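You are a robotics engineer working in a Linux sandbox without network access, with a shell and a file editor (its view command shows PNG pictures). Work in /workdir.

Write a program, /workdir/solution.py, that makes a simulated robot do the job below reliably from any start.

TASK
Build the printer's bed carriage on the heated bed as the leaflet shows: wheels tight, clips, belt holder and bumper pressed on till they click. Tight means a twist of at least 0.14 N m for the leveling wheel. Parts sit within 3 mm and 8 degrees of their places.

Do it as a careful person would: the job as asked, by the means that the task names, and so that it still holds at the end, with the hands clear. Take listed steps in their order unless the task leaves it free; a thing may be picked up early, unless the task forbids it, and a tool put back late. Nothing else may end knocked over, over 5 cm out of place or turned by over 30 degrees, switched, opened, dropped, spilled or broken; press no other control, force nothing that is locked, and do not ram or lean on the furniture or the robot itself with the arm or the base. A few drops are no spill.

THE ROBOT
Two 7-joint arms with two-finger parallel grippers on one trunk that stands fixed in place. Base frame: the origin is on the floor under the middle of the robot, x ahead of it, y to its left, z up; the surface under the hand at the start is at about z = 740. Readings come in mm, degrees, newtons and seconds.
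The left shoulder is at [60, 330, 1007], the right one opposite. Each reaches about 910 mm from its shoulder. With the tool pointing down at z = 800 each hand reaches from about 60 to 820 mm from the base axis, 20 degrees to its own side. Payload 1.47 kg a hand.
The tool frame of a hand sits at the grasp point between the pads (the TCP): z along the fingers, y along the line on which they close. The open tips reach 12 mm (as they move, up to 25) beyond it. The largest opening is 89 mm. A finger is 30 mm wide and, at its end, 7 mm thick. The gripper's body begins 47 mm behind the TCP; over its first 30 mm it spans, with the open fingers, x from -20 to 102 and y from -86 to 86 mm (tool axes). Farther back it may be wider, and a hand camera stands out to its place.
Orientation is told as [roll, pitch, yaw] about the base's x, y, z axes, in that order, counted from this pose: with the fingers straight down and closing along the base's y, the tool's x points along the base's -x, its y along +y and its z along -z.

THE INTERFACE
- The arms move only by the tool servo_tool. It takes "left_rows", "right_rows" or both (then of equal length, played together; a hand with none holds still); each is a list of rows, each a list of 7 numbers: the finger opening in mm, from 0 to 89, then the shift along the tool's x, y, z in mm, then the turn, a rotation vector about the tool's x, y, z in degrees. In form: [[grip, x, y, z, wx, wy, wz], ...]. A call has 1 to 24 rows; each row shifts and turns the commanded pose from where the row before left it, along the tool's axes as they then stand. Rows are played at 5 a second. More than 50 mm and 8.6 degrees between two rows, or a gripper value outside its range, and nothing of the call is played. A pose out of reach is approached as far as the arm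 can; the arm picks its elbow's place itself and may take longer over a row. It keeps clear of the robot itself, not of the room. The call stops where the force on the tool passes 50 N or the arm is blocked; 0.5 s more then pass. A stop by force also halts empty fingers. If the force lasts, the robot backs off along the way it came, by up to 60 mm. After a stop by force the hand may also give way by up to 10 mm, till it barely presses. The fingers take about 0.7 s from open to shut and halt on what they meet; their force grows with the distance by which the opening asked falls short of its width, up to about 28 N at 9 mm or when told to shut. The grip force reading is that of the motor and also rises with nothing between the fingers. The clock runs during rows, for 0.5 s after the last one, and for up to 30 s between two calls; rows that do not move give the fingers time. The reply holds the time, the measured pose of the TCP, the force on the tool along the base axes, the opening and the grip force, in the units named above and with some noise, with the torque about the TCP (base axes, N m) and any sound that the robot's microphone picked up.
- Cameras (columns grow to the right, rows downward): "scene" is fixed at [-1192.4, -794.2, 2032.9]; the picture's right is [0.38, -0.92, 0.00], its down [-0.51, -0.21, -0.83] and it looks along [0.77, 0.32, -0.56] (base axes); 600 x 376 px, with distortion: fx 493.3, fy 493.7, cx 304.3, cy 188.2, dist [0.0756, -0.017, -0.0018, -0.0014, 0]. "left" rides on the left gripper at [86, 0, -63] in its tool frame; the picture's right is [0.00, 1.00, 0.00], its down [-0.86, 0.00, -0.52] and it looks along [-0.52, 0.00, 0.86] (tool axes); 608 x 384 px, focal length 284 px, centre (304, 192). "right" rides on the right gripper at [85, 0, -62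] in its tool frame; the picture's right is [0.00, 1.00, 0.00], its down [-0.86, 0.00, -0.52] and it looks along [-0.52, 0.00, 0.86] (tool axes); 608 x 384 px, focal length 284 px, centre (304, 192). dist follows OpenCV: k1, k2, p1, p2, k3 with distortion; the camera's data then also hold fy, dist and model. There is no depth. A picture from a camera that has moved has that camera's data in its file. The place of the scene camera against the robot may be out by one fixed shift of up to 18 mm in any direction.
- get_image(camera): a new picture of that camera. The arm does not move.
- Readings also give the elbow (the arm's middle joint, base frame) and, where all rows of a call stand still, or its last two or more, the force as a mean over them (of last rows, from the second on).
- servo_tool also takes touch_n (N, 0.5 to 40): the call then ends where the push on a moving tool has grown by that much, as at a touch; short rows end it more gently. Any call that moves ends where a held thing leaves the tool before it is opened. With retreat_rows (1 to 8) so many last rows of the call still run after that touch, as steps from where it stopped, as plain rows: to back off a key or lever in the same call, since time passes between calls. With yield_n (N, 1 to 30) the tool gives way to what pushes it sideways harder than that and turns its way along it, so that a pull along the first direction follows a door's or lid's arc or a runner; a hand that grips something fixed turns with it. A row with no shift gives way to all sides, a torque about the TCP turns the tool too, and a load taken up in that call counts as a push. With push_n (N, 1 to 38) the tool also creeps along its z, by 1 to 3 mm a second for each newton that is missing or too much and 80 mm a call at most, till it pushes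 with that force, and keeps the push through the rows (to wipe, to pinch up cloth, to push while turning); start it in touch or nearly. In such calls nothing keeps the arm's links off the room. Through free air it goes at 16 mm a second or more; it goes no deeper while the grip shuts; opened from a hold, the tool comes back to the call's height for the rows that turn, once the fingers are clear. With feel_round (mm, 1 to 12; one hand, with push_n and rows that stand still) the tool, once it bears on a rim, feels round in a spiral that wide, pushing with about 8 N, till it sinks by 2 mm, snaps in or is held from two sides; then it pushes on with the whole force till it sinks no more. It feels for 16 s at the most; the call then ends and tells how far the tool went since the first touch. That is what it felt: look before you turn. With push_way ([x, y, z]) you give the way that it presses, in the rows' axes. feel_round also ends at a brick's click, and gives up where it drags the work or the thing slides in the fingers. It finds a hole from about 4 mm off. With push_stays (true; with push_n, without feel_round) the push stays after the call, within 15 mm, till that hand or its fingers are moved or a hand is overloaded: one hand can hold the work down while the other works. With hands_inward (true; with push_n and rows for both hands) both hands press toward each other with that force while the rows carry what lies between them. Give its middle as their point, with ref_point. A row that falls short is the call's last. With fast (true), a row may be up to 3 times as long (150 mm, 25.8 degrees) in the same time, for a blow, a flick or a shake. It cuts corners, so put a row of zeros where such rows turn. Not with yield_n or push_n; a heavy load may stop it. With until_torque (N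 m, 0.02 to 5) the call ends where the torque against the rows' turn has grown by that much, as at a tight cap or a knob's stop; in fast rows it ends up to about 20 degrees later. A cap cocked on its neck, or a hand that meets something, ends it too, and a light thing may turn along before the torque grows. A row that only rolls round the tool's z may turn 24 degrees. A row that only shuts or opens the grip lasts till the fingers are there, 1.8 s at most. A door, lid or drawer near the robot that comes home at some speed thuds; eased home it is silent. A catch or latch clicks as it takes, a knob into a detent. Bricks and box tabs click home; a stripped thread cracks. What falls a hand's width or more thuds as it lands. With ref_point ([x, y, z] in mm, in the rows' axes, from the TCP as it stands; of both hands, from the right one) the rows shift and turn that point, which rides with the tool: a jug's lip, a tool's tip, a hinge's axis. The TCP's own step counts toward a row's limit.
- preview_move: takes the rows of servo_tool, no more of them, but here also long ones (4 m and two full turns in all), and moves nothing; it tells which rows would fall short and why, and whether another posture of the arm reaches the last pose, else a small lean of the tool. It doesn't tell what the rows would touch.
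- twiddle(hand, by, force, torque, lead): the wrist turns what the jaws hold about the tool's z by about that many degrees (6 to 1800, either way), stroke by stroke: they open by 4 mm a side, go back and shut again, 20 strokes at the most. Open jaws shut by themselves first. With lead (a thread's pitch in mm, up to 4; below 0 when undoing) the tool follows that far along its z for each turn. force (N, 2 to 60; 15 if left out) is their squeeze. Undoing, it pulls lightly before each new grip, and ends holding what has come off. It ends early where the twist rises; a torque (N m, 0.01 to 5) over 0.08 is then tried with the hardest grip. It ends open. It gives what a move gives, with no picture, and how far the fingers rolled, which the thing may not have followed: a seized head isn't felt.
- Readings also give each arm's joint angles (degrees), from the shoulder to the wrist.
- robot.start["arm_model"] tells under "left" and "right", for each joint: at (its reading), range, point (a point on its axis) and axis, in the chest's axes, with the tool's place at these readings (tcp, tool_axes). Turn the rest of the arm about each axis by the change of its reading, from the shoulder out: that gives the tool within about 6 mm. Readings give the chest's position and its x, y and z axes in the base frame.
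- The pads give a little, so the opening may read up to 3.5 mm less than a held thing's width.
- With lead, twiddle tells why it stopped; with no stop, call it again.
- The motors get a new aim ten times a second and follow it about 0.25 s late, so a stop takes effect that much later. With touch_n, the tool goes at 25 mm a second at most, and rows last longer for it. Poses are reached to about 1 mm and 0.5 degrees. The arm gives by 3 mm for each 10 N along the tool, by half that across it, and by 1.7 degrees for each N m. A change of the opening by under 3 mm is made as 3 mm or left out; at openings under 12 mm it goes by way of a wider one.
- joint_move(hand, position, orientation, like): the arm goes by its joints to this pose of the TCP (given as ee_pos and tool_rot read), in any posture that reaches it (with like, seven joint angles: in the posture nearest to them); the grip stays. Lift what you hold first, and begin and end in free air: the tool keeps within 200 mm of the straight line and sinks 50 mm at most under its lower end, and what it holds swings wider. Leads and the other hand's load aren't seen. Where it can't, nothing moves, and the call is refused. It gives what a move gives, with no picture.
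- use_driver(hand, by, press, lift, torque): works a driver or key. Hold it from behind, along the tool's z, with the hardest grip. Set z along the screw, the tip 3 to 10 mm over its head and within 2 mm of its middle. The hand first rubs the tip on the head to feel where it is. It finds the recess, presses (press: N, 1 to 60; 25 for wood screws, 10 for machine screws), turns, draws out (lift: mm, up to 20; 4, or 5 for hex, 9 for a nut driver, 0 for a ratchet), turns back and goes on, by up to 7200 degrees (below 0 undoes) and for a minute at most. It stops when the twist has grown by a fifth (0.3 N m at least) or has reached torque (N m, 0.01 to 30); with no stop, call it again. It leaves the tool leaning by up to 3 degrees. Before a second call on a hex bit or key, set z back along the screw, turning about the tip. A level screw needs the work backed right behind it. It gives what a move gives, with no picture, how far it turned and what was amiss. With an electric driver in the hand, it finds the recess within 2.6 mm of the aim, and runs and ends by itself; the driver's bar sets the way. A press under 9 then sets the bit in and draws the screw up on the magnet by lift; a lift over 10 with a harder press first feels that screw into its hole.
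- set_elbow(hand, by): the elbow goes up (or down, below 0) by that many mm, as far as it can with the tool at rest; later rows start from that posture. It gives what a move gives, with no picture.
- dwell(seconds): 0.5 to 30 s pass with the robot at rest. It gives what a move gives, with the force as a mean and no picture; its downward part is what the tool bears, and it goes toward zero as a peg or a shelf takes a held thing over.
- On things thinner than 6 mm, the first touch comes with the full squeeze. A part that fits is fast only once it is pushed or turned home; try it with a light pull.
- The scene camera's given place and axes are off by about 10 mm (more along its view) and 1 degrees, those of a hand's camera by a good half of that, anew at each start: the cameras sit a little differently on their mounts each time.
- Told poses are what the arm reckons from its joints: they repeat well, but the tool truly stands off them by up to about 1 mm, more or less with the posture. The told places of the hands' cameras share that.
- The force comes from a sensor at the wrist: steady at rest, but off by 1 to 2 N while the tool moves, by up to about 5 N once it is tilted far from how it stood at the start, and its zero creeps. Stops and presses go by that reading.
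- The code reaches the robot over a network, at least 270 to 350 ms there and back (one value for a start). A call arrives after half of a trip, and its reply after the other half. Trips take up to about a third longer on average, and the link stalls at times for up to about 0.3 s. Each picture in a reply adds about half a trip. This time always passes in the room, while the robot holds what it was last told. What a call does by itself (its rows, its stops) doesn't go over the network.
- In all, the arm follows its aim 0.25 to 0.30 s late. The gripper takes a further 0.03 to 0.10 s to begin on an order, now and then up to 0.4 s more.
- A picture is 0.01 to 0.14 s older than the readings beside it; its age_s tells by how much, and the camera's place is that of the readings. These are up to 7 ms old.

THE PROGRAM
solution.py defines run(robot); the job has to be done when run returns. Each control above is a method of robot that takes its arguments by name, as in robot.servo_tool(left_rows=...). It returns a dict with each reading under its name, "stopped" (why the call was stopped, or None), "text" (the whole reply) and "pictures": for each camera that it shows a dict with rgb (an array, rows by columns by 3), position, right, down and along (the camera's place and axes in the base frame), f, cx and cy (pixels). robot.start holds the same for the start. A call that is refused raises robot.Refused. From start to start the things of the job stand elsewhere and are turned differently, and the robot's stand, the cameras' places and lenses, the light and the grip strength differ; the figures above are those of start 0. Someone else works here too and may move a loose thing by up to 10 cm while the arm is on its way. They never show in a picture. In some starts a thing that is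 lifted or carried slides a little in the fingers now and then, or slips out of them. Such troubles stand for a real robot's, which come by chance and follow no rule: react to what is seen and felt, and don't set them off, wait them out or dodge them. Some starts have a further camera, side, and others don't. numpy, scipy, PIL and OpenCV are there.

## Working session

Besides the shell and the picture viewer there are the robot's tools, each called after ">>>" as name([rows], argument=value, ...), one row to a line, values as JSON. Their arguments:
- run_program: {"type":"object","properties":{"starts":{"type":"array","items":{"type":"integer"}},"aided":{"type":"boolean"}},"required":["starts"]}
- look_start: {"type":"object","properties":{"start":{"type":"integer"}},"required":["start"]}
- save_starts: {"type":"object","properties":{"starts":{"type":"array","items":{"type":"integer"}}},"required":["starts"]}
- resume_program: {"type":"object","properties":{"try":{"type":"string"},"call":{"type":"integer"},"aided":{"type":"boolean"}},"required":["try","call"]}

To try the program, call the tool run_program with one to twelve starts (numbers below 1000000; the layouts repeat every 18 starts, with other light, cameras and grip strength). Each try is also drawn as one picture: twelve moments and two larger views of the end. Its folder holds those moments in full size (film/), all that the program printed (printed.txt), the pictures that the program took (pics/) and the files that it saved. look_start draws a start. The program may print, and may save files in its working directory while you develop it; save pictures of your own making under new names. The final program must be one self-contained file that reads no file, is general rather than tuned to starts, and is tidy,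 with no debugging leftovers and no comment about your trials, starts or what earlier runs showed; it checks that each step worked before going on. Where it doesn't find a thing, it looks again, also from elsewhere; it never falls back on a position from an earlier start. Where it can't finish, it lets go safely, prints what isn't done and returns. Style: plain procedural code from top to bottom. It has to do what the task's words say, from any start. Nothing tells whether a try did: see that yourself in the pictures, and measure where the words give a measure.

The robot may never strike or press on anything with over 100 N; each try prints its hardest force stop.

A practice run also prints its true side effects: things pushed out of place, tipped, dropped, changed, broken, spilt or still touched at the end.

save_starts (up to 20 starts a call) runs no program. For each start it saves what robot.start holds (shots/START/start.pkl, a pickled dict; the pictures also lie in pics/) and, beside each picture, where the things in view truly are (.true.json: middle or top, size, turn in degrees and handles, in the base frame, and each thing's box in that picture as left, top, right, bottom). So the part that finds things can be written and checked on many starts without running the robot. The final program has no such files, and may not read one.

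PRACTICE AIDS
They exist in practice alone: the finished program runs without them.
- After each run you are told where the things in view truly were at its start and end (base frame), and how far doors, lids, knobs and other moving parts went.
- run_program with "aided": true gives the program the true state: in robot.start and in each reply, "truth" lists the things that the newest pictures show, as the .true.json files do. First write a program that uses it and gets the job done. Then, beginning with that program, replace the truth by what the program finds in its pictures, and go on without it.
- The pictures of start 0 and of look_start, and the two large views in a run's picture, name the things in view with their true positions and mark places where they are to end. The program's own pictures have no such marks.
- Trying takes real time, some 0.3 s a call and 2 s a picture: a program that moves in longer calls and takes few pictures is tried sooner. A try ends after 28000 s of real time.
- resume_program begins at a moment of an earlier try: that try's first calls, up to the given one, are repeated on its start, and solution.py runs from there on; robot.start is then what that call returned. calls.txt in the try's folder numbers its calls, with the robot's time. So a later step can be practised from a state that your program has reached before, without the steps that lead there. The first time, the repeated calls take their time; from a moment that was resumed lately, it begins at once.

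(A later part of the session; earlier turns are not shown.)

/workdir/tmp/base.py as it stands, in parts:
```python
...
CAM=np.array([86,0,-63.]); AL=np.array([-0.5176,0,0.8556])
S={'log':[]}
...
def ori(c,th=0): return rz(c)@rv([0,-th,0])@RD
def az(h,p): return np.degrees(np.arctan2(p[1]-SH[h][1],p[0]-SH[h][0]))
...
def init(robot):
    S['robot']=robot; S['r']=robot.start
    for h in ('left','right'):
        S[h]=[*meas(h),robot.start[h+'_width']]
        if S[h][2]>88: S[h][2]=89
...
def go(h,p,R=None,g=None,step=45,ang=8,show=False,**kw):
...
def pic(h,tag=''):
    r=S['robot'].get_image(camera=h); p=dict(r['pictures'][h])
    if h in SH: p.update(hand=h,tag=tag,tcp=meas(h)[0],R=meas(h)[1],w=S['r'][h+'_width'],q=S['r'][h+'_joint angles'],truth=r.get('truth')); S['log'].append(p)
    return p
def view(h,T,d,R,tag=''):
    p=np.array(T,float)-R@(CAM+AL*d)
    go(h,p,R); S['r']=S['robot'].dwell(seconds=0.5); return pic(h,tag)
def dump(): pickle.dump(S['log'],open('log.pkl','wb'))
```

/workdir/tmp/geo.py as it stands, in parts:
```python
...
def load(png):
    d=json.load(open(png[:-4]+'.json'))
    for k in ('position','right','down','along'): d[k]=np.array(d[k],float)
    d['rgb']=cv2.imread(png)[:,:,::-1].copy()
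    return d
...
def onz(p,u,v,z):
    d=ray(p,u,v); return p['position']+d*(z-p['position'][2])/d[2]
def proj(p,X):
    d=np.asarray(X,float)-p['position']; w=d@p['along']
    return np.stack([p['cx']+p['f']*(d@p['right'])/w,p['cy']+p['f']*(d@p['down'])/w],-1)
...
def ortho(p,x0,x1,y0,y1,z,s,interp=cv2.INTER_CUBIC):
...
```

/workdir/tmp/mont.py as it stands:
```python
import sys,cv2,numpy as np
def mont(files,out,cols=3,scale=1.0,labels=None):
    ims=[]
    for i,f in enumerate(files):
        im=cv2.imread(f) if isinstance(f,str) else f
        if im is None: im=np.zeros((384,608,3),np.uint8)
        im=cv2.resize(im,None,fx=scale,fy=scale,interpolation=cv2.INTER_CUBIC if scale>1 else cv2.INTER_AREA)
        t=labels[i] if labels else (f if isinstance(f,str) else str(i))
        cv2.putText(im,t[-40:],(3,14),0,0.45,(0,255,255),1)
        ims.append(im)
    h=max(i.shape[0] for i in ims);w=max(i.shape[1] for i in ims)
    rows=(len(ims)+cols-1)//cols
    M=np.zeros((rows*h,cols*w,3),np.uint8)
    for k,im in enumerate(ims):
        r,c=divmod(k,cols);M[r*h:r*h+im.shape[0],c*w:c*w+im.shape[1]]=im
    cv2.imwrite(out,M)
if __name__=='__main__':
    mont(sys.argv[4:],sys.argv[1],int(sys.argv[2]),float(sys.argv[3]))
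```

>>> run_program(starts=[0,2,5], aided=true)

```text
start 0: the program ran to its end; ended at 233 s after 166 calls; force stops 0; side effects: none; picture: runs/007_start0/film.png
truly, at the start (base frame, mm): terminal cover middle [263.0, -34.0, 748.0], turned -152.0 degrees; short spacer middle [501.0, -194.0, 747.0], turned -107.0 degrees; tall spacer middle [427.0, -281.0, 749.0], turned -71.0 degrees; tall spacer middle [644.0, -305.0, 749.0], turned 82.0 degrees; carriage plate middle [410.0, 240.0, 770.0], turned -92.0 degrees; linear bearing middle [285.0, -374.0, 747.0], turned 37.0 degrees; linear bearing middle [584.0, -239.0, 747.0], turned -135.0 degrees; leveling wheel middle [539.0, -310.0, 747.0], turned 106.0 degrees; leveling wheel middle [392.0, -393.0, 747.0], turned 126.0 degrees; leveling wheel middle [527.0, -381.0, 747.0], turned 21.0 degrees; leveling wheel middle [405.0, -501.0, 747.0], turned -169.0 degrees; bearing clip middle [270.0, 158.0, 748.0], turned -13.0 degrees; bearing clip middle [279.0, -108.0, 748.0], turned 129.0 degrees; bearing clip middle [519.0, -257.0, 748.0], turned -179.0 degrees; end bumper middle [264.0, 46.0, 749.0], turned 84.0 degrees; heated bed middle [442.0, 0.0, 761.0], turned -90.0 degrees
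truly, at the end (base frame, mm): terminal cover middle [263.0, -34.0, 748.0], turned -152.0 degrees; short spacer middle [501.0, -194.0, 747.0], turned -107.0 degrees; tall spacer middle [308.0, -241.0, 749.0], turned -38.0 degrees; carriage plate middle [410.0, 240.0, 770.0], turned -92.0 degrees; linear bearing middle [285.0, -374.0, 747.0], turned 37.0 degrees; linear bearing middle [275.0, -180.0, 747.0], turned -79.0 degrees; linear bearing middle [584.0, -239.0, 747.0], turned -135.0 degrees; leveling wheel middle [539.0, -310.0, 747.0], turned 106.0 degrees; leveling wheel middle [392.0, -393.0, 747.0], turned 126.0 degrees; leveling wheel middle [527.0, -381.0, 747.0], turned 21.0 degrees; leveling wheel middle [405.0, -501.0, 747.0], turned -169.0 degrees; bearing clip middle [270.0, 158.0, 748.0], turned -13.0 degrees; bearing clip middle [279.0, -108.0, 748.0], turned 129.0 degrees; bearing clip middle [519.0, -257.0, 748.0], turned -179.0 degrees; end bumper middle [264.0, 46.0, 749.0], turned 84.0 degrees; heated bed middle [442.0, 0.0, 761.0], turned -90.0 degrees
to [404.4   2.7 910.4] r [410.3 -27.3 850. ] [0.1, 30.7, -139.4] F [0.1, 0.7, -0.3] T [-0.08, -0.01, -0.03] w 88.7 0.1  right hand out of reach, approached as far as the arm can: row 1 (row 1: the arm can't take that pose from this posture; short by 8.0 mm and 5.0 degrees)

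start 2: the program ran to its end; ended at 228 s after 166 calls; force stops 0; side effects: none; picture: runs/007_start2/film.png
truly, at the start (base frame, mm): terminal cover middle [428.0, 174.0, 748.0], turned -157.0 degrees; short spacer middle [433.0, -181.0, 747.0], turned -42.0 degrees; tall spacer middle [727.0, -226.0, 749.0], turned 102.0 degrees; tall spacer middle [679.0, -238.0, 749.0], turned 18.0 degrees; tall spacer middle [800.0, -430.0, 749.0], turned -149.0 degrees; carriage plate middle [658.0, 246.0, 770.0], turned -107.0 degrees; linear bearing middle [768.0, -124.0, 747.0], turned 63.0 degrees; linear bearing middle [650.0, -360.0, 747.0], turned -67.0 degrees; linear bearing middle [581.0, -372.0, 747.0], turned -160.0 degrees; leveling wheel middle [385.0, -171.0, 747.0], turned -89.0 degrees; leveling wheel middle [703.0, -501.0, 747.0], turned 141.0 degrees; leveling wheel middle [642.0, -421.0, 747.0], turned 122.0 degrees; leveling wheel middle [789.0, -231.0, 747.0], turned 136.0 degrees; bearing clip middle [432.0, -451.0, 748.0], turned 117.0 degrees; bearing clip middle [431.0, -258.0, 748.0], turned -54.0 degrees; bearing clip middle [526.0, -523.0, 748.0], turned 12.0 degrees
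truly, at the end (base frame, mm): terminal cover middle [428.0, 174.0, 748.0], turned -157.0 degrees; short spacer middle [433.0, -181.0, 747.0], turned -42.0 degrees; tall spacer middle [727.0, -226.0, 749.0], turned 102.0 degrees; tall spacer middle [679.0, -238.0, 749.0], turned 18.0 degrees; tall spacer middle [800.0, -430.0, 749.0], turned -149.0 degrees; carriage plate middle [658.0, 246.0, 770.0], turned -107.0 degrees; linear bearing middle [768.0, -124.0, 747.0], turned 63.0 degrees; linear bearing middle [650.0, -360.0, 747.0], turned -67.0 degrees; linear bearing middle [581.0, -372.0, 747.0], turned -160.0 degrees; leveling wheel middle [385.0, -171.0, 747.0], turned -89.0 degrees; leveling wheel middle [703.0, -501.0, 747.0], turned 141.0 degrees; leveling wheel middle [642.0, -421.0, 747.0], turned 122.0 degrees; leveling wheel middle [789.0, -231.0, 747.0], turned 136.0 degrees; bearing clip middle [432.0, -451.0, 748.0], turned 117.0 degrees; bearing clip middle [431.0, -258.0, 748.0], turned -54.0 degrees; bearing clip middle [526.0, -523.0, 748.0], turned 12.0 degrees
to [601.5 -41.  909.7] l [577.1 -46.2 908.1] [-0.1, 21.8, 12.9] F [0.4, -0.3, -0.3] T [0.05, 0.06, 0.0] w 88.7 0.2  left hand out of reach, approached as far as the arm can: row 3 (row 3: the arm is stretched; short by 4.0 mm and 1.0 degrees)
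to [ 565.1 -112.1  881.6] l [562.1 -64.4 890.9] [0.1, 23.9, -87.1] F [0.5, 0.5, -0.5] T [-0.01, 0.04, 0.03] w 88.7 0.0  left hand out of reach, approached as far as the arm can: row 5 (row 5: the arm is stretched; short by 6.0 mm and 2.0 degrees)
to [ 650.  -156.6  820.9] l [649.4 -40.8 821.7] [0.0, 9.7, -87.3] F [0.0, -0.3, 0.0] T [0.04, 0.0, 0.0] w 88.7 0.1  left hand out of reach, approached as far as the arm can: row 2 (row 2: the arm is stretched; short by 28.0 mm and 0.0 degrees)
to [573.7  11.1 881.6] r [569.5  -6.4 886.2] [0.1, 34.2, 79.3] F [0.9, 0.0, 0.5] T [0.02, 0.11, -0.08] w 88.7 0.1  right hand out of reach, approached as far as the arm can: row 7 (row 7: the arm is stretched; short by 18.0 mm and 6.0 degrees)
to [652.7  56.2 820.9] r [582.4   3.  875. ] [-0.3, 29.9, 79.2] F [1.4, -0.1, 0.9] T [0.09, 0.15, -0.1] w 88.7 0.0  right hand out of reach, approached as far as the arm can: row 1 (row 1: the arm is stretched; short by 11.0 mm and 2.0 degrees)

start 5: the program ran to its end; ended at 231 s after 166 calls; force stops 0; side effects: none; picture: runs/007_start5/film.png
truly, at the start (base frame, mm): terminal cover middle [306.0, 411.0, 748.0], turned -39.0 degrees; short spacer middle [617.0, -231.0, 747.0], turned -125.0 degrees; tall spacer middle [284.0, -284.0, 749.0], turned -116.0 degrees; tall spacer middle [409.0, -121.0, 749.0], turned -174.0 degrees; tall spacer middle [294.0, -74.0, 749.0], turned -125.0 degrees; carriage plate middle [474.0, 394.0, 770.0], turned -72.0 degrees; linear bearing middle [485.0, -256.0, 747.0], turned -31.0 degrees; linear bearing middle [579.0, -124.0, 747.0], turned -94.0 degrees; linear bearing middle [532.0, -141.0, 747.0], turned -128.0 degrees; leveling wheel middle [475.0, -108.0, 747.0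], turned -126.0 degrees; leveling wheel middle [608.0, -1.0, 747.0], turned -172.0 degrees; leveling wheel middle [324.0, -351.0, 747.0], turned 89.0 degrees; leveling wheel middle [451.0, -419.0, 747.0], turned -130.0 degrees; bearing clip middle [521.0, -196.0, 748.0], turned -117.0 degrees; bearing clip middle [288.0, -131.0, 748.0], turned -66.0 degrees; bearing clip middle [261.0, -198.0, 748.0], turned -93.0 degrees
truly, at the end (base frame, mm): terminal cover middle [306.0, 411.0, 748.0], turned -39.0 degrees; tall spacer middle [409.0, -121.0, 749.0], turned -174.0 degrees; tall spacer middle [294.0, -74.0, 749.0], turned -125.0 degrees; carriage plate middle [474.0, 394.0, 770.0], turned -72.0 degrees; linear bearing middle [579.0, -124.0, 747.0], turned -94.0 degrees; linear bearing middle [532.0, -141.0, 747.0], turned -128.0 degrees; leveling wheel middle [475.0, -108.0, 747.0], turned -126.0 degrees; leveling wheel middle [608.0, -1.0, 747.0], turned -172.0 degrees; leveling wheel middle [451.0, -419.0, 747.0], turned -130.0 degrees; bearing clip middle [521.0, -196.0, 748.0], turned -117.0 degrees; bearing clip middle [288.0, -131.0, 748.0], turned -66.0 degrees; bearing clip middle [261.0, -198.0, 748.0], turned -93.0 degrees; belt holder middle [276.0, 214.0, 750.0], turned -139.0 degrees; end bumper middle [264.0, 487.0, 749.0], turned -7.0 degrees; heated bed middle [442.0, 100.0, 761.0], turned -90.0 degrees; carriage rest middle [474.0, 394.0, 752.0], turned -72.0 degrees
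to [396.8 167.  881.6] r [400.  153.9 883.7] [-0.1, 35.9, 101.2] F [-0.2, 0.2, 0.2] T [-0.01, -0.03, 0.03] w 89.0 0.1  right hand out of reach, approached as far as the arm can: row 7 (row 7: the arm would meet the other arm; short by 13.0 mm and 4.0 degrees)
```

```bash
cd /workdir/tmp; cat > ba.py <<'E'
import pickle,sys,numpy as np,cv2
from scipy.spatial.transform import Rotation as Rot
from scipy.optimize import least_squares
from scipy.sparse import lil_matrix
from geo import *
def Rc(p):
    M=np.stack([p['right'],p['down'],p['along']],1);u,_,v=np.linalg.svd(M);return u@v
def tracks(ps):
    sift=cv2.SIFT_create(3000,contrastThreshold=0.02)
    F=[]
    for p in ps:
        g=cv2.cvtColor(p['rgb'],cv2.COLOR_RGB2GRAY)
        m=np.full(g.shape,255,np.uint8);m[255:,:225]=0;m[255:,385:]=0
        k,d=sift.detectAndCompute(g,m)
        F.append((np.array([q.pt for q in k])-0.25+0.5,d))
    par={}
    def find(a):
        while par.setdefault(a,a)!=a: a=par[a]
        return a
    bf=cv2.BFMatcher()
    for i in range(len(ps)):
        for j in range(i):
            for m,n in bf.knnMatch(F[i][1],F[j][1],k=2):
                if m.distance>0.7*n.distance: continue
                a=F[i][0][m.queryIdx];b=F[j][0][m.trainIdx]
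                A=onz(ps[i],*a,748);B=onz(ps[j],*b,748)
                if np.linalg.norm(A-B)<40 and np.linalg.norm(A-ps[i]['position'])<480: par[find((i,m.queryIdx))]=find((j,m.trainIdx))
    T={}
    for a in list(par): T.setdefault(find(a),[]).append(a)
    out=[]
    for t in T.values():
        if len(t)>=3 and len(set(i for i,_ in t))==len(t): out.append([(i,*F[i][0][k]) for i,k in t])
    return out
def ba(ps,T,intr=False,sp=0.3,sr=0.04):
    n=len(ps);RC=np.array([Rc(p) for p in ps]);PC=np.array([p['position'] for p in ps])
    X=np.array([np.mean([onz(ps[i],u,v,746) for i,u,v in t],0) for t in T])
    O=np.array([(k,i,u,v) for k,t in enumerate(T) for i,u,v in t]);ki=O[:,0].astype(int);vi=O[:,1].astype(int)
    x=np.r_[np.zeros(10+6*n),X.ravel()];W=np.ones(len(O))
    def res(x):
        d=x[10:10+6*n].reshape(n,6);X=x[10+6*n:].reshape(-1,3)
        R=Rot.from_rotvec(d[:,3:],degrees=True).as_matrix()@RC@Rot.from_rotvec(x[3:6],degrees=True).as_matrix()
        P=PC+RC@x[:3]+d[:,:3]
        c=np.einsum('nij,ni->nj',R[vi],X[ki]-P[vi]);a=c[:,:2]/c[:,2:]
        a=a*(1+x[7]*0.01*(a*a).sum(1,keepdims=True))
        e=(a*(ps[0]['f']+x[6])+[304+x[8],192+x[9]]-O[:,2:])/0.3
        return np.r_[(e*W[:,None]).ravel(),(d/np.array([sp]*3+[sr]*3)).ravel(),x[6:10]*(0.01 if intr else 1000)]
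    Sp=lil_matrix((2*len(O)+6*n+4,len(x)),dtype=int)
    for m in range(len(O)):
        Sp[2*m:2*m+2,:10]=1;Sp[2*m:2*m+2,10+6*vi[m]:16+6*vi[m]]=1;Sp[2*m:2*m+2,10+6*n+3*ki[m]:13+6*n+3*ki[m]]=1
    for m in range(6*n): Sp[2*len(O)+m,10+m]=1
    for m in range(4): Sp[2*len(O)+6*n+m,6+m]=1
    from scipy.optimize._numdiff import approx_derivative,group_columns
    from scipy.sparse.linalg import spsolve
    from scipy.sparse import identity
    Sp=Sp.tocsr();gr=group_columns(Sp)
    for it in range(16):
        W[:]=1;e=np.linalg.norm(res(x)[:2*len(O)].reshape(-1,2),axis=1);c=max(1.5,40*0.55**it);W[:]=1/np.sqrt(1+(e/c)**2)**(1 if it<8 else 2)
        J=approx_derivative(res,x,method='2-point',abs_step=1e-4,sparsity=(Sp,gr));x=x-spsolve((J.T@J+1e-4*identity(len(x))).tocsc(),J.T@res(x))
    return x[:10],x[10:10+6*n].reshape(n,6),x[10+6*n:].reshape(-1,3),np.median(e)*0.3
if __name__=='__main__':
  np.set_printoptions(precision=2,suppress=True,linewidth=150)
  out={}
  for run in sys.argv[1:]:
    L=pickle.load(open(f'../runs/{run}/log.pkl','rb'))
    for h in ('left','right'):
        ps=[p for p in L if p['hand']==h and p['tag']!='finger']
        off=np.array([p['R'].T@(p['position']-p['tcp']) for p in ps]);ro=Rot.from_matrix(np.array([p['R'].T@Rc(p) for p in ps]))
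        print(run,h,'mount',off.mean(0),off.std(0),np.round(ro.mean().as_matrix()[:,2],4))
        T=tracks(ps)
        for intr in (True,False):
            x,d,X,e=ba(ps,T,intr)
            hh,ed=np.histogram(X[:,2],np.arange(730,760,0.5))
            print('  ',len(T),x,'px',round(e,2),'d',d.std(0),'zmodes',ed[np.argsort(-hh)[:4]]+.25)
        out[run,h]=(x,d,X)
  pickle.dump(out,open('ba.pkl','wb'))
E
python3 ba.py 007_start0 007_start2 007_start5
```

```text
007_start0 left mount [ 86.13  -0.19 -63.32] [0.55 0.66 0.29] [-0.52  0.    0.86]
   169 [ 0.11 -1.77  1.79 -0.28 -0.24 -0.24  0.54  0.34  0.45 -0.2 ] px 0.16 d [0.17 0.11 0.17 0.01 0.01 0.01] zmodes [749.75 749.25 750.25 743.75]
   169 [-0.2  -1.57  2.13 -0.27 -0.25 -0.22  0.    0.    0.   -0.  ] px 0.17 d [0.17 0.11 0.14 0.01 0.01 0.01] zmodes [749.75 749.25 750.25 740.25]
007_start0 right mount [ 85.02   0.19 -62.14] [1.17 0.97 0.37] [-0.52  0.    0.86]
   302 [  3.67  -6.37 -15.09   0.     0.1   -0.18  -0.49  -0.04  -0.1   -0.15] px 0.18 d [0.13 0.1  0.16 0.01 0.01 0.01] zmodes [749.75 749.25 748.75 748.25]
   302 [  3.73  -6.31 -15.45  -0.01   0.11  -0.19  -0.    -0.    -0.    -0.  ] px 0.17 d [0.14 0.09 0.15 0.01 0.01 0.01] zmodes [749.75 749.25 740.25 748.75]
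007_start2 left mount [ 86.17  -0.17 -63.3 ] [0.58 0.58 0.2 ] [-0.52 -0.    0.86]
   154 [-6.84 -2.58  4.87 -0.09 -0.51  0.2  -0.13 -0.04 -0.23  0.06] px 0.17 d [0.09 0.08 0.11 0.01 0.01 0.01] zmodes [749.75 750.25 749.25 740.75]
   154 [-6.68 -2.63  4.8  -0.08 -0.5   0.21 -0.   -0.   -0.    0.  ] px 0.17 d [0.09 0.08 0.11 0.01 0.01 0.01] zmodes [749.75 750.25 749.25 740.75]
007_start2 right mount [ 86.09   0.37 -63.5 ] [0.87 0.9  0.33] [-0.52  0.    0.86]
   284 [ 1.91  3.33 -8.29  0.09  0.59  0.12  0.7   0.14 -0.35  0.11] px 0.18 d [0.1  0.09 0.11 0.01 0.01 0.01] zmodes [749.75 749.25 740.25 750.25]
   284 [ 2.18  3.27 -7.85  0.09  0.59  0.13  0.    0.   -0.    0.  ] px 0.18 d [0.09 0.09 0.12 0.01 0.01 0.01] zmodes [749.75 749.25 750.25 740.25]
007_start5 left mount [ 86.37  -0.17 -63.29] [0.35 0.44 0.2 ] [-0.52 -0.    0.86]
   248 [-1.74 -1.24  2.36  0.37  0.52  0.27  0.04  0.22 -0.04 -0.2 ] px 0.17 d [0.17 0.09 0.19 0.01 0.02 0.01] zmodes [749.25 748.75 749.75 740.25]
   248 [-1.69 -1.14  2.51  0.35  0.52  0.27 -0.    0.   -0.   -0.  ] px 0.17 d [0.17 0.09 0.2  0.01 0.02 0.01] zmodes [749.25 748.75 749.75 740.25]
007_start5 right mount [ 87.87  -0.25 -62.35] [0.82 0.81 0.25] [-0.52  0.    0.86]
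   265 [-8.69  9.37 -5.76 -0.07  0.09  0.03  0.14  0.22 -0.25  0.22] px 0.16 d [0.12 0.09 0.13 0.01 0.01 0.01] zmodes [749.75 749.25 750.25 740.75]
   265 [-8.44  9.19 -5.54 -0.07  0.07  0.02  0.    0.   -0.    0.  ] px 0.16 d [0.11 0.08 0.15 0.01 0.01 0.01] zmodes [749.75 749.25 750.25 740.75]
```

```bash
cd /workdir/tmp; python3 - <<'E'
from ba import *
np.set_printoptions(precision=2,suppress=True,linewidth=170)
for run in ('007_start0','007_start5'):
  L=pickle.load(open(f'../runs/{run}/log.pkl','rb'))
  for h in ('left','right'):
    ps=[p for p in L if p['hand']==h][8:]
    A=np.concatenate([np.c_[p['R'],np.eye(3)] for p in ps]);b=np.concatenate([p['position']-p['tcp'] for p in ps])
    x=np.linalg.lstsq(A,b,rcond=None)[0];print(run,h,x,(b-A@x).std())
    ro=Rot.from_matrix(np.array([p['R'].T@Rc(p) for p in ps]));print(ro.mean().as_rotvec(degrees=True),(ro*ro.mean().inv()).as_rotvec(degrees=True).std(0))
    if run=='007_start0' and h=='right':
        for p in ps: print(p['tcp'],p['position']-p['tcp']-p['R']@x[:3],Rot.from_matrix(Rc(p)@(p['R']@ro.mean().as_matrix()).T).as_rotvec(degrees=True))
E
```

```text
007_start0 left [ 86.19   0.07 -63.35  -0.91  -0.11  -0.06] 0.1310108871170283
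[-24.35 -24.38  87.49] [0.1  0.11 0.05]
007_start0 right [ 85.2    0.01 -61.49  -0.75   1.35   0.62] 0.17024714479687295
[-24.4  -24.42  87.48] [0.09 0.12 0.05]
[ 400.  -560.1  900.1] [-0.83  1.13  0.51] [ 0.14  0.01 -0.01]
[393.6   7.2 906.7] [-1.04  1.62  0.71] [0.14 0.04 0.05]
[481.5  -6.9 908.9] [-0.78  0.96  0.64] [0.18 0.05 0.01]
[457.7  -3.5 838.1] [-0.61  1.61  0.33] [ 0.14  0.05 -0.02]
[437.9   3.8 914.2] [-0.79  1.43  0.45] [ 0.16  0.06 -0.  ]
[444.7  37.7 889.9] [-0.88  1.32  0.56] [0.17 0.02 0.05]
[446.1   3.2 914.2] [-0.97  1.19  0.73] [ 0.2   0.02 -0.  ]
[410.2 -27.3 849.9] [-0.52  1.38  0.93] [0.21 0.02 0.  ]
[410.3 -27.3 850. ] [-0.62  1.38  0.73] [0.2  0.02 0.  ]
[434.7   8.7 856.7] [-0.68  1.24  0.52] [ 0.14  0.02 -0.04]
[473.7 -35.7 907. ] [-0.62  1.48  0.45] [0.16 0.03 0.05]
[441.8  -4.5 913.5] [-0.92  1.27  0.75] [0.08 0.02 0.04]
[442.6 -88.2 910.8] [-0.68  1.19  0.47] [ 0.14  0.04 -0.01]
[440.7  62.6 881.3] [-0.75  1.33  0.23] [ 0.14  0.04 -0.07]
[528.7 106.9 821.6] [-0.42  1.38  0.8 ] [ 0.09  0.02 -0.  ]
[528.8 -67.3 820.8] [-0.82  1.38  0.7 ] [ 0.1   0.03 -0.01]
[354.8 -67.2 820.4] [-0.82  1.58  0.9 ] [ 0.1   0.03 -0.  ]
[355.  106.9 820.9] [-0.82  1.48  0.8 ] [ 0.11  0.05 -0.  ]
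007_start5 left [ 86.22  -0.04 -63.16  -0.46   0.36   0.15] 0.12684826468192562
[-24.39 -24.43  87.63] [0.09 0.1  0.04]
007_start5 right [ 88.15  -0.05 -62.3    0.4    1.13  -0.01] 0.1490997572252025
[-24.4  -24.38  87.62] [0.08 0.09 0.05]
```

```bash
cd /workdir/tmp; python3 - <<'E'
from ba import *
from scipy.spatial import cKDTree
np.set_printoptions(precision=2,suppress=True,linewidth=170)
out=pickle.load(open('ba.pkl','rb'))
for run in ('007_start0','007_start2','007_start5'):
    A=out[run,'left'][2];B=out[run,'right'][2]
    d,i=cKDTree(B).query(A);k=d<2.5
    print(run,k.sum(),np.median(A[k]-B[i[k]],0),[np.median(X[np.abs(X[:,2]-749.5)<1.5,2]).round(2) for X in (A,B)],[np.median(X[np.abs(X[:,2]-740.3)<1.5,2]).round(2) for X in (A,B)])
def fix(p,x,d=np.zeros(6)):
    q=dict(p);R=Rot.from_rotvec(d[3:],degrees=True).as_matrix()@Rc(p)@Rot.from_rotvec(x[3:6],degrees=True).as_matrix()
    q['position']=p['position']+Rc(p)@x[:3]+d[:3];q['right'],q['down'],q['along']=R.T;q['cx']=303.5;q['cy']=191.5;return q
L=pickle.load(open('../runs/007_start0/log.pkl','rb'))
from mont import mont
ims=[]
for h in ('left','right'):
    ps=[p for p in L if p['hand']==h and p['tag']!='finger'];x,d,X=out['007_start0',h]
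    o=ortho(fix(ps[6 if h=='left' else 8],x),442-140,442+140,-140,140,749.5,3)[:,:,::-1].copy()
    for k in range(0,841,60):
        cv2.line(o,(k,0),(k,10),(0,255,255),1);cv2.line(o,(0,k),(10,k),(0,255,255),1)
    cv2.rectangle(o,(90,90),(750,750),(0,0,255),1)
    ims.append(o)
mont(ims,'a.png',2,1)
mont([p['rgb'][200:,100:508,::-1].copy() for p in L if p['tag']=='finger' and p['w']<99][:6]+[p['rgb'][200:,100:508,::-1].copy() for p in L if p['tag']=='finger'][9:15],'b.png',3,1.5)
print([p['w'] for p in L if p['tag']=='finger'])
print([t for t in L[-1]['truth'] if 'bed' in t['name'] or 'rack' in t['name']])
E
```

```text
007_start0 72 [-0.11 -1.95  0.2 ] [np.float64(749.63), np.float64(749.54)] [np.float64(740.17), np.float64(740.34)]
007_start2 44 [-0.26  0.18  0.03] [np.float64(749.72), np.float64(749.65)] [np.float64(740.56), np.float64(740.45)]
007_start5 116 [-0.52 -1.09 -0.43] [np.float64(749.1), np.float64(749.57)] [np.float64(740.27), np.float64(740.55)]
[88.7, 70.0, 50.0, 29.9, 16.0, 0.0, 29.9, 60.0, 88.7, 88.7, 70.0, 50.0, 29.9, 16.0, 0.0, 29.9, 60.0, 88.7]
[{'name': 'heated bed', 'centre': [442.0, 0.0, 761.0], 'size': [220.0, 220.0, 32.0], 'yaw': -90.0, 'tilt': 0, 'foot_top_z': [745.0, 777.0]}]
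```

View /workdir/tmp/a.png

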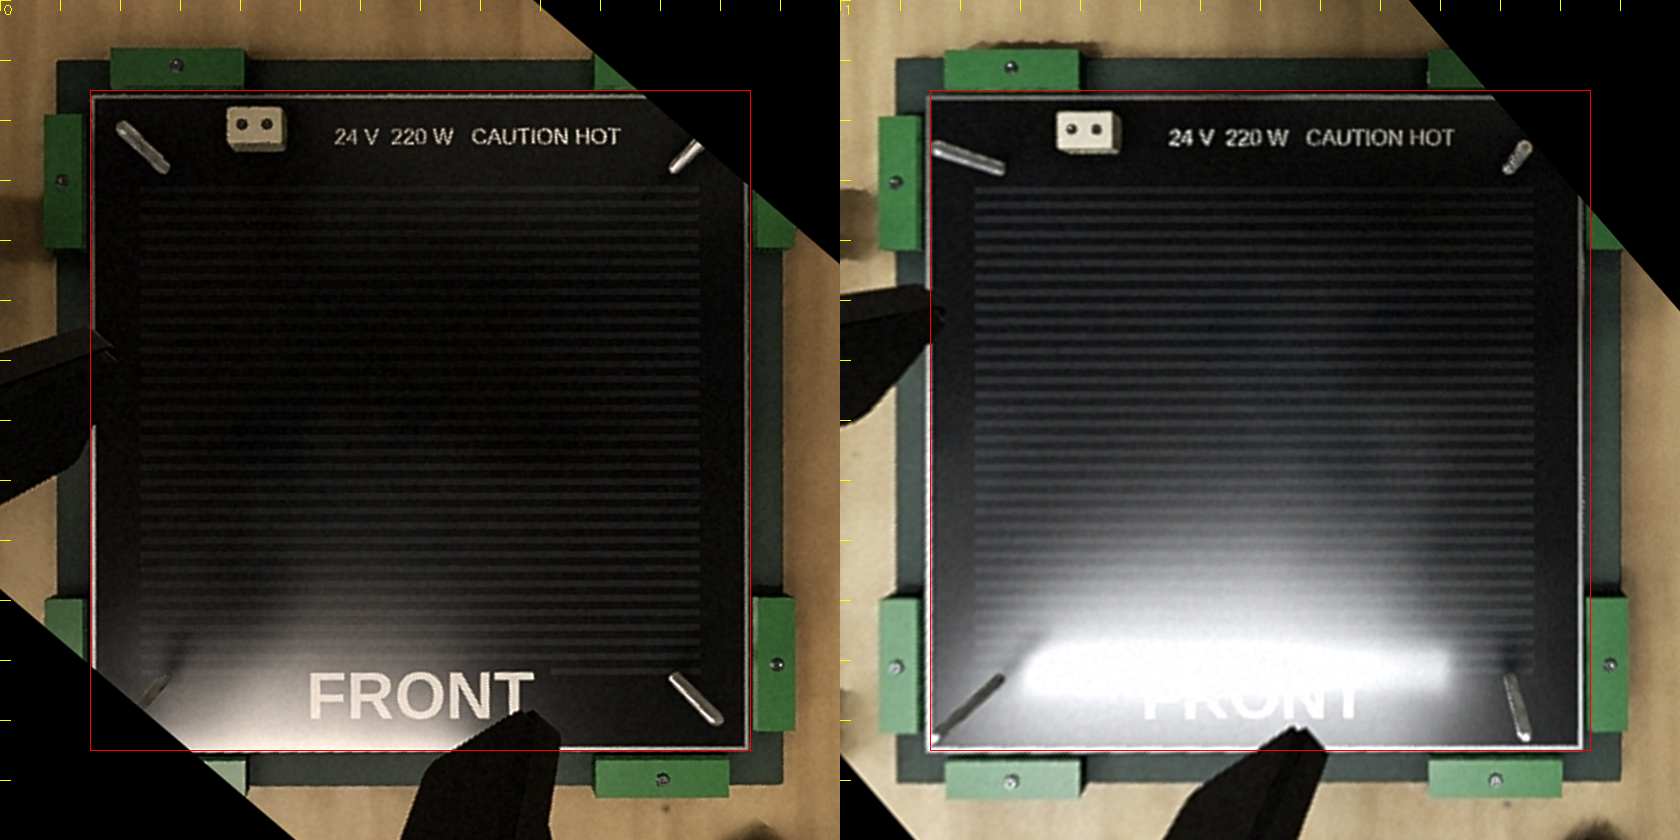

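View /workdir/tmp/b.png

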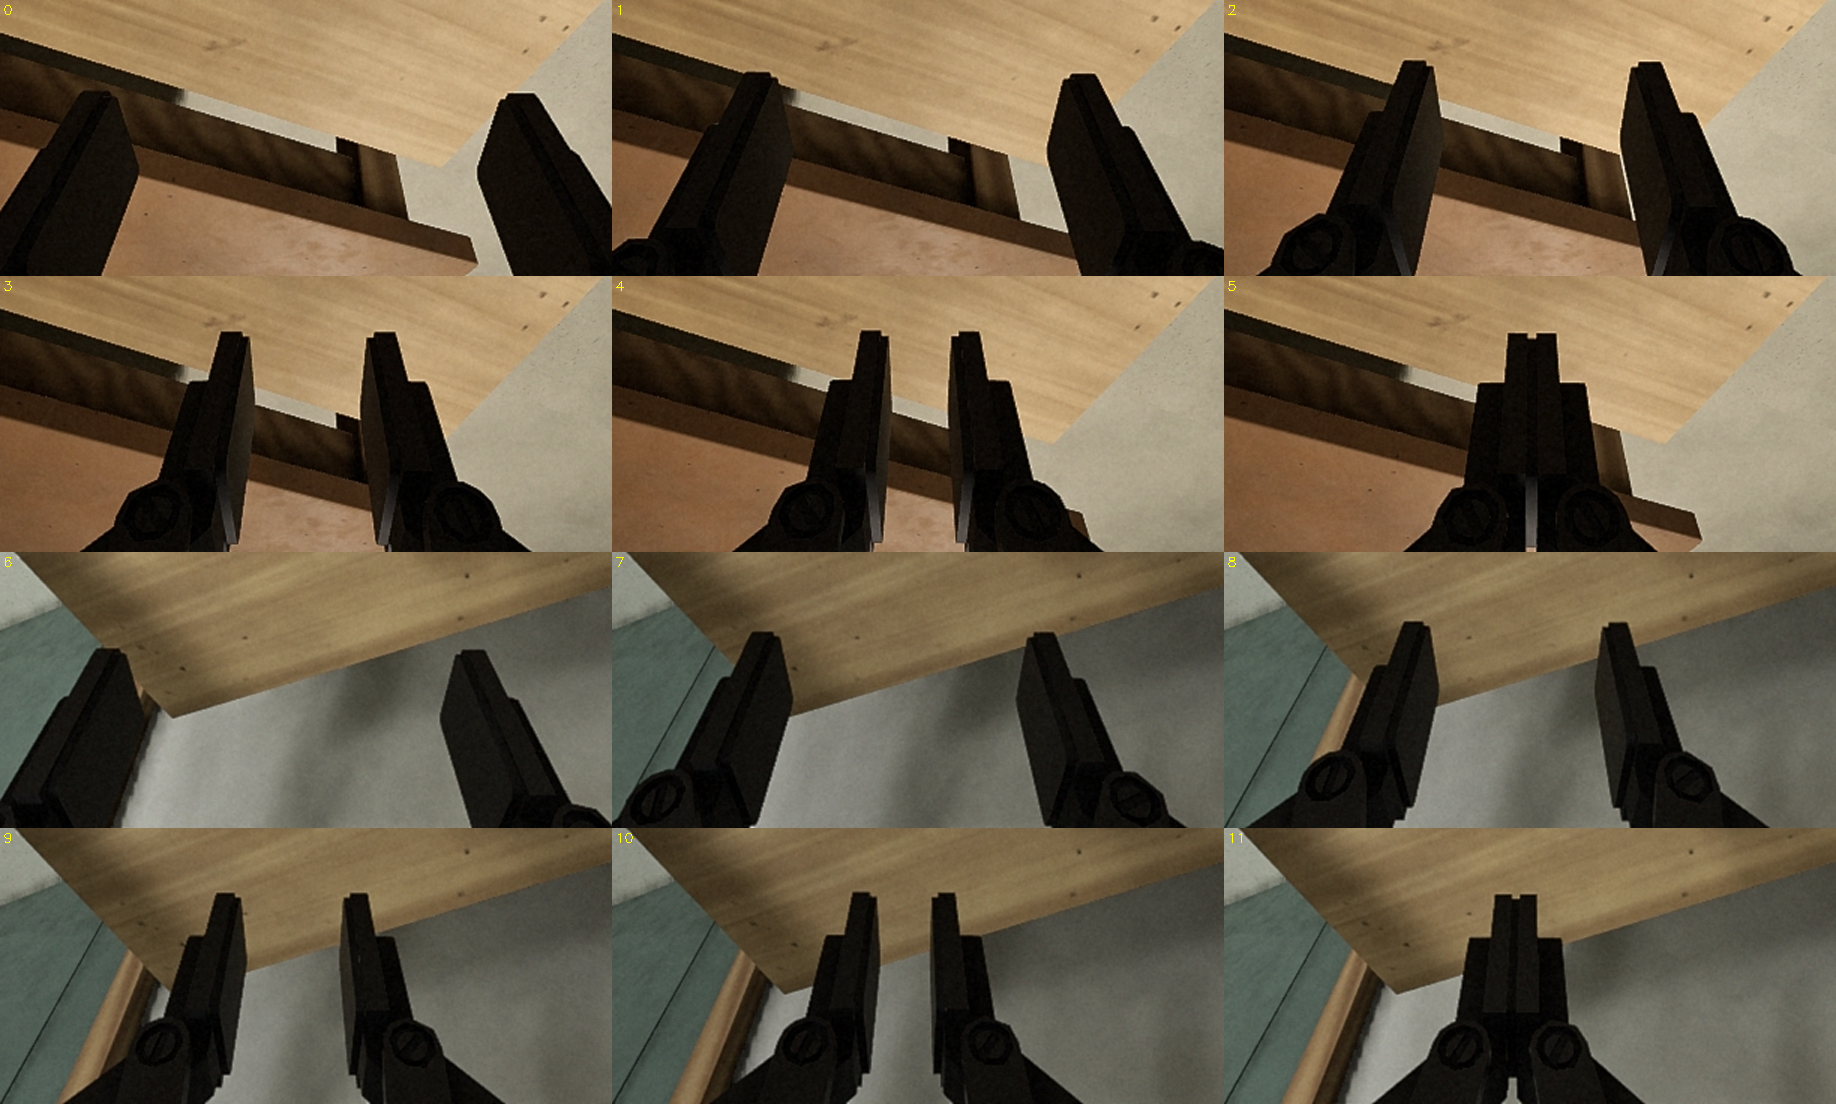

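```bash
cd /workdir
cat tmp/base.py > solution.py; cat >> solution.py <<'E'
def run(robot):
    init(robot)
    def tour(h,T,tag,psis,d=90,top=True):
        a=az(h,T)
        go(h,np.array(T)+[0,0,100])
        for psi in psis:
            th=-15
            R=ori(a+psi,th); p=np.array(T,float)-R@(CAM+AL*d)
            p[2]=max(p[2],775 if T[2]<760 else 800)
            go(h,p+[0,0,40],R); go(h,p); S['r']=robot.dwell(seconds=0.5); pic(h,tag); go(h,p+[0,0,40])
        if top: view(h,T,115,ori(a+psis[-1],25),tag)
        go(h,S[h][0]+[0,0,80])
    go('right',[350,-450,1000],ori(70))
    go('left',[400,300,950],ori(-120))
    tour('left',[406,400,750],'holder',(-150,-95,-10,80,150))
    tour('left',[270,158,748],'clip',(150,90,-60,-140),top=True)
    tour('left',[264,46,749],'bumper',(-140,140))
    tour('left',[263,-34,748],'cover',(150,100,-60,-110,-150))
    go('left',[400,240,900],ori(-150))
    for T in ([410,240,770],[325,238,770],[410,200,770],[372,282,770]):
        for psi in (-150,-75,15,105): view('left',T,110,ori(az('left',T)+psi,0),'plate')
        view('left',T,135,ori(az('left',T)+105,28),'plate')
    go('left',[350,450,1000],ori(90))
    tour('right',[584,-239,747],'bearing',(120,30,-60))
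    tour('right',[405,-501,747],'wheel',(-60,100))
    tour('right',[427,-281,749],'spacer',(100,-100))
    dump()
E
```

```text
(no output)
```

>>> run_program(starts=[0], aided=true)

```text
start 0: the program ran to its end; ended at 384 s after 221 calls; force stops 0; side effects: none; picture: runs/008_start0/film.png
truly, at the start (base frame, mm): terminal cover middle [263.0, -34.0, 748.0], turned -152.0 degrees; short spacer middle [501.0, -194.0, 747.0], turned -107.0 degrees; tall spacer middle [427.0, -281.0, 749.0], turned -71.0 degrees; tall spacer middle [644.0, -305.0, 749.0], turned 82.0 degrees; carriage plate middle [410.0, 240.0, 770.0], turned -92.0 degrees; linear bearing middle [285.0, -374.0, 747.0], turned 37.0 degrees; linear bearing middle [584.0, -239.0, 747.0], turned -135.0 degrees; leveling wheel middle [539.0, -310.0, 747.0], turned 106.0 degrees; leveling wheel middle [392.0, -393.0, 747.0], turned 126.0 degrees; leveling wheel middle [527.0, -381.0, 747.0], turned 21.0 degrees; leveling wheel middle [405.0, -501.0, 747.0], turned -169.0 degrees; bearing clip middle [270.0, 158.0, 748.0], turned -13.0 degrees; bearing clip middle [279.0, -108.0, 748.0], turned 129.0 degrees; bearing clip middle [519.0, -257.0, 748.0], turned -179.0 degrees; end bumper middle [264.0, 46.0, 749.0], turned 84.0 degrees; heated bed middle [442.0, 0.0, 761.0], turned -90.0 degrees
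truly, at the end (base frame, mm): terminal cover middle [263.0, -34.0, 748.0], turned -152.0 degrees; short spacer middle [501.0, -194.0, 747.0], turned -107.0 degrees; tall spacer middle [427.0, -281.0, 749.0], turned -71.0 degrees; tall spacer middle [644.0, -305.0, 749.0], turned 82.0 degrees; tall spacer middle [308.0, -241.0, 749.0], turned -38.0 degrees; carriage plate middle [394.0, 246.0, 770.0], turned -87.0 degrees; linear bearing middle [285.0, -374.0, 747.0], turned 37.0 degrees; linear bearing middle [275.0, -180.0, 747.0], turned -79.0 degrees; linear bearing middle [584.0, -239.0, 747.0], turned -135.0 degrees; leveling wheel middle [539.0, -310.0, 747.0], turned 106.0 degrees; leveling wheel middle [392.0, -393.0, 747.0], turned 126.0 degrees; leveling wheel middle [527.0, -381.0, 747.0], turned 21.0 degrees; leveling wheel middle [405.0, -501.0, 747.0], turned -169.0 degrees; bearing clip middle [270.0, 158.0, 748.0], turned -13.0 degrees; bearing clip middle [519.0, -257.0, 748.0], turned -179.0 degrees; belt holder middle [406.0, 400.0, 750.0], turned 97.0 degrees
```

```bash
cd /workdir/tmp; cat >> ba.py <<'E'
def fix(p,x,d=np.zeros(6)):
    q=dict(p);R=Rot.from_rotvec(d[3:],degrees=True).as_matrix()@Rc(p)@Rot.from_rotvec(x[3:6],degrees=True).as_matrix()
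    q['position']=p['position']+Rc(p)@x[:3]+d[:3];q['right'],q['down'],q['along']=R.T;q['cx']=303.5;q['cy']=191.5;return q
E
cat > parts0.py <<'E'
from ba import *
from mont import mont
out=pickle.load(open('ba.pkl','rb'))
L=[fix(p,out['007_start0',p['hand']][0]) for p in pickle.load(open('../runs/008_start0/log.pkl','rb'))]
TR={'holder':[406,400,750],'clip':[270,158,748],'bumper':[264,46,749],'cover':[263,-34,748],'bearing':[584,-239,747],'wheel':[405,-501,747],'spacer':[427,-281,749]}
def crop(p,T,mm=30,size=380,gain=1.0):
    c=proj(p,T);r=mm*p['f']/np.linalg.norm(p['position']-T);k=size/2/r
    M=np.array([[-k,0,size/2+k*c[0]],[0,-k,size/2+k*c[1]]])
    im=cv2.warpAffine(p['rgb'][:,:,::-1],M,(size,size),flags=cv2.INTER_CUBIC)
    return np.clip(255*(im/255.)**0.75*gain,0,255).astype('u1'),M
E
python3 - <<'E'
from parts0 import *
ims=[];lab=[]
for i,p in enumerate(L):
    if p['tag'] in ('holder','clip','bumper','cover'):
        ims.append(crop(p,np.array(TR[p['tag']],float),34 if p['tag']=='cover' else 24)[0]);lab.append(str(i))
mont(ims,'a.png',5,1,lab)
E
```

```text
(no output)
```

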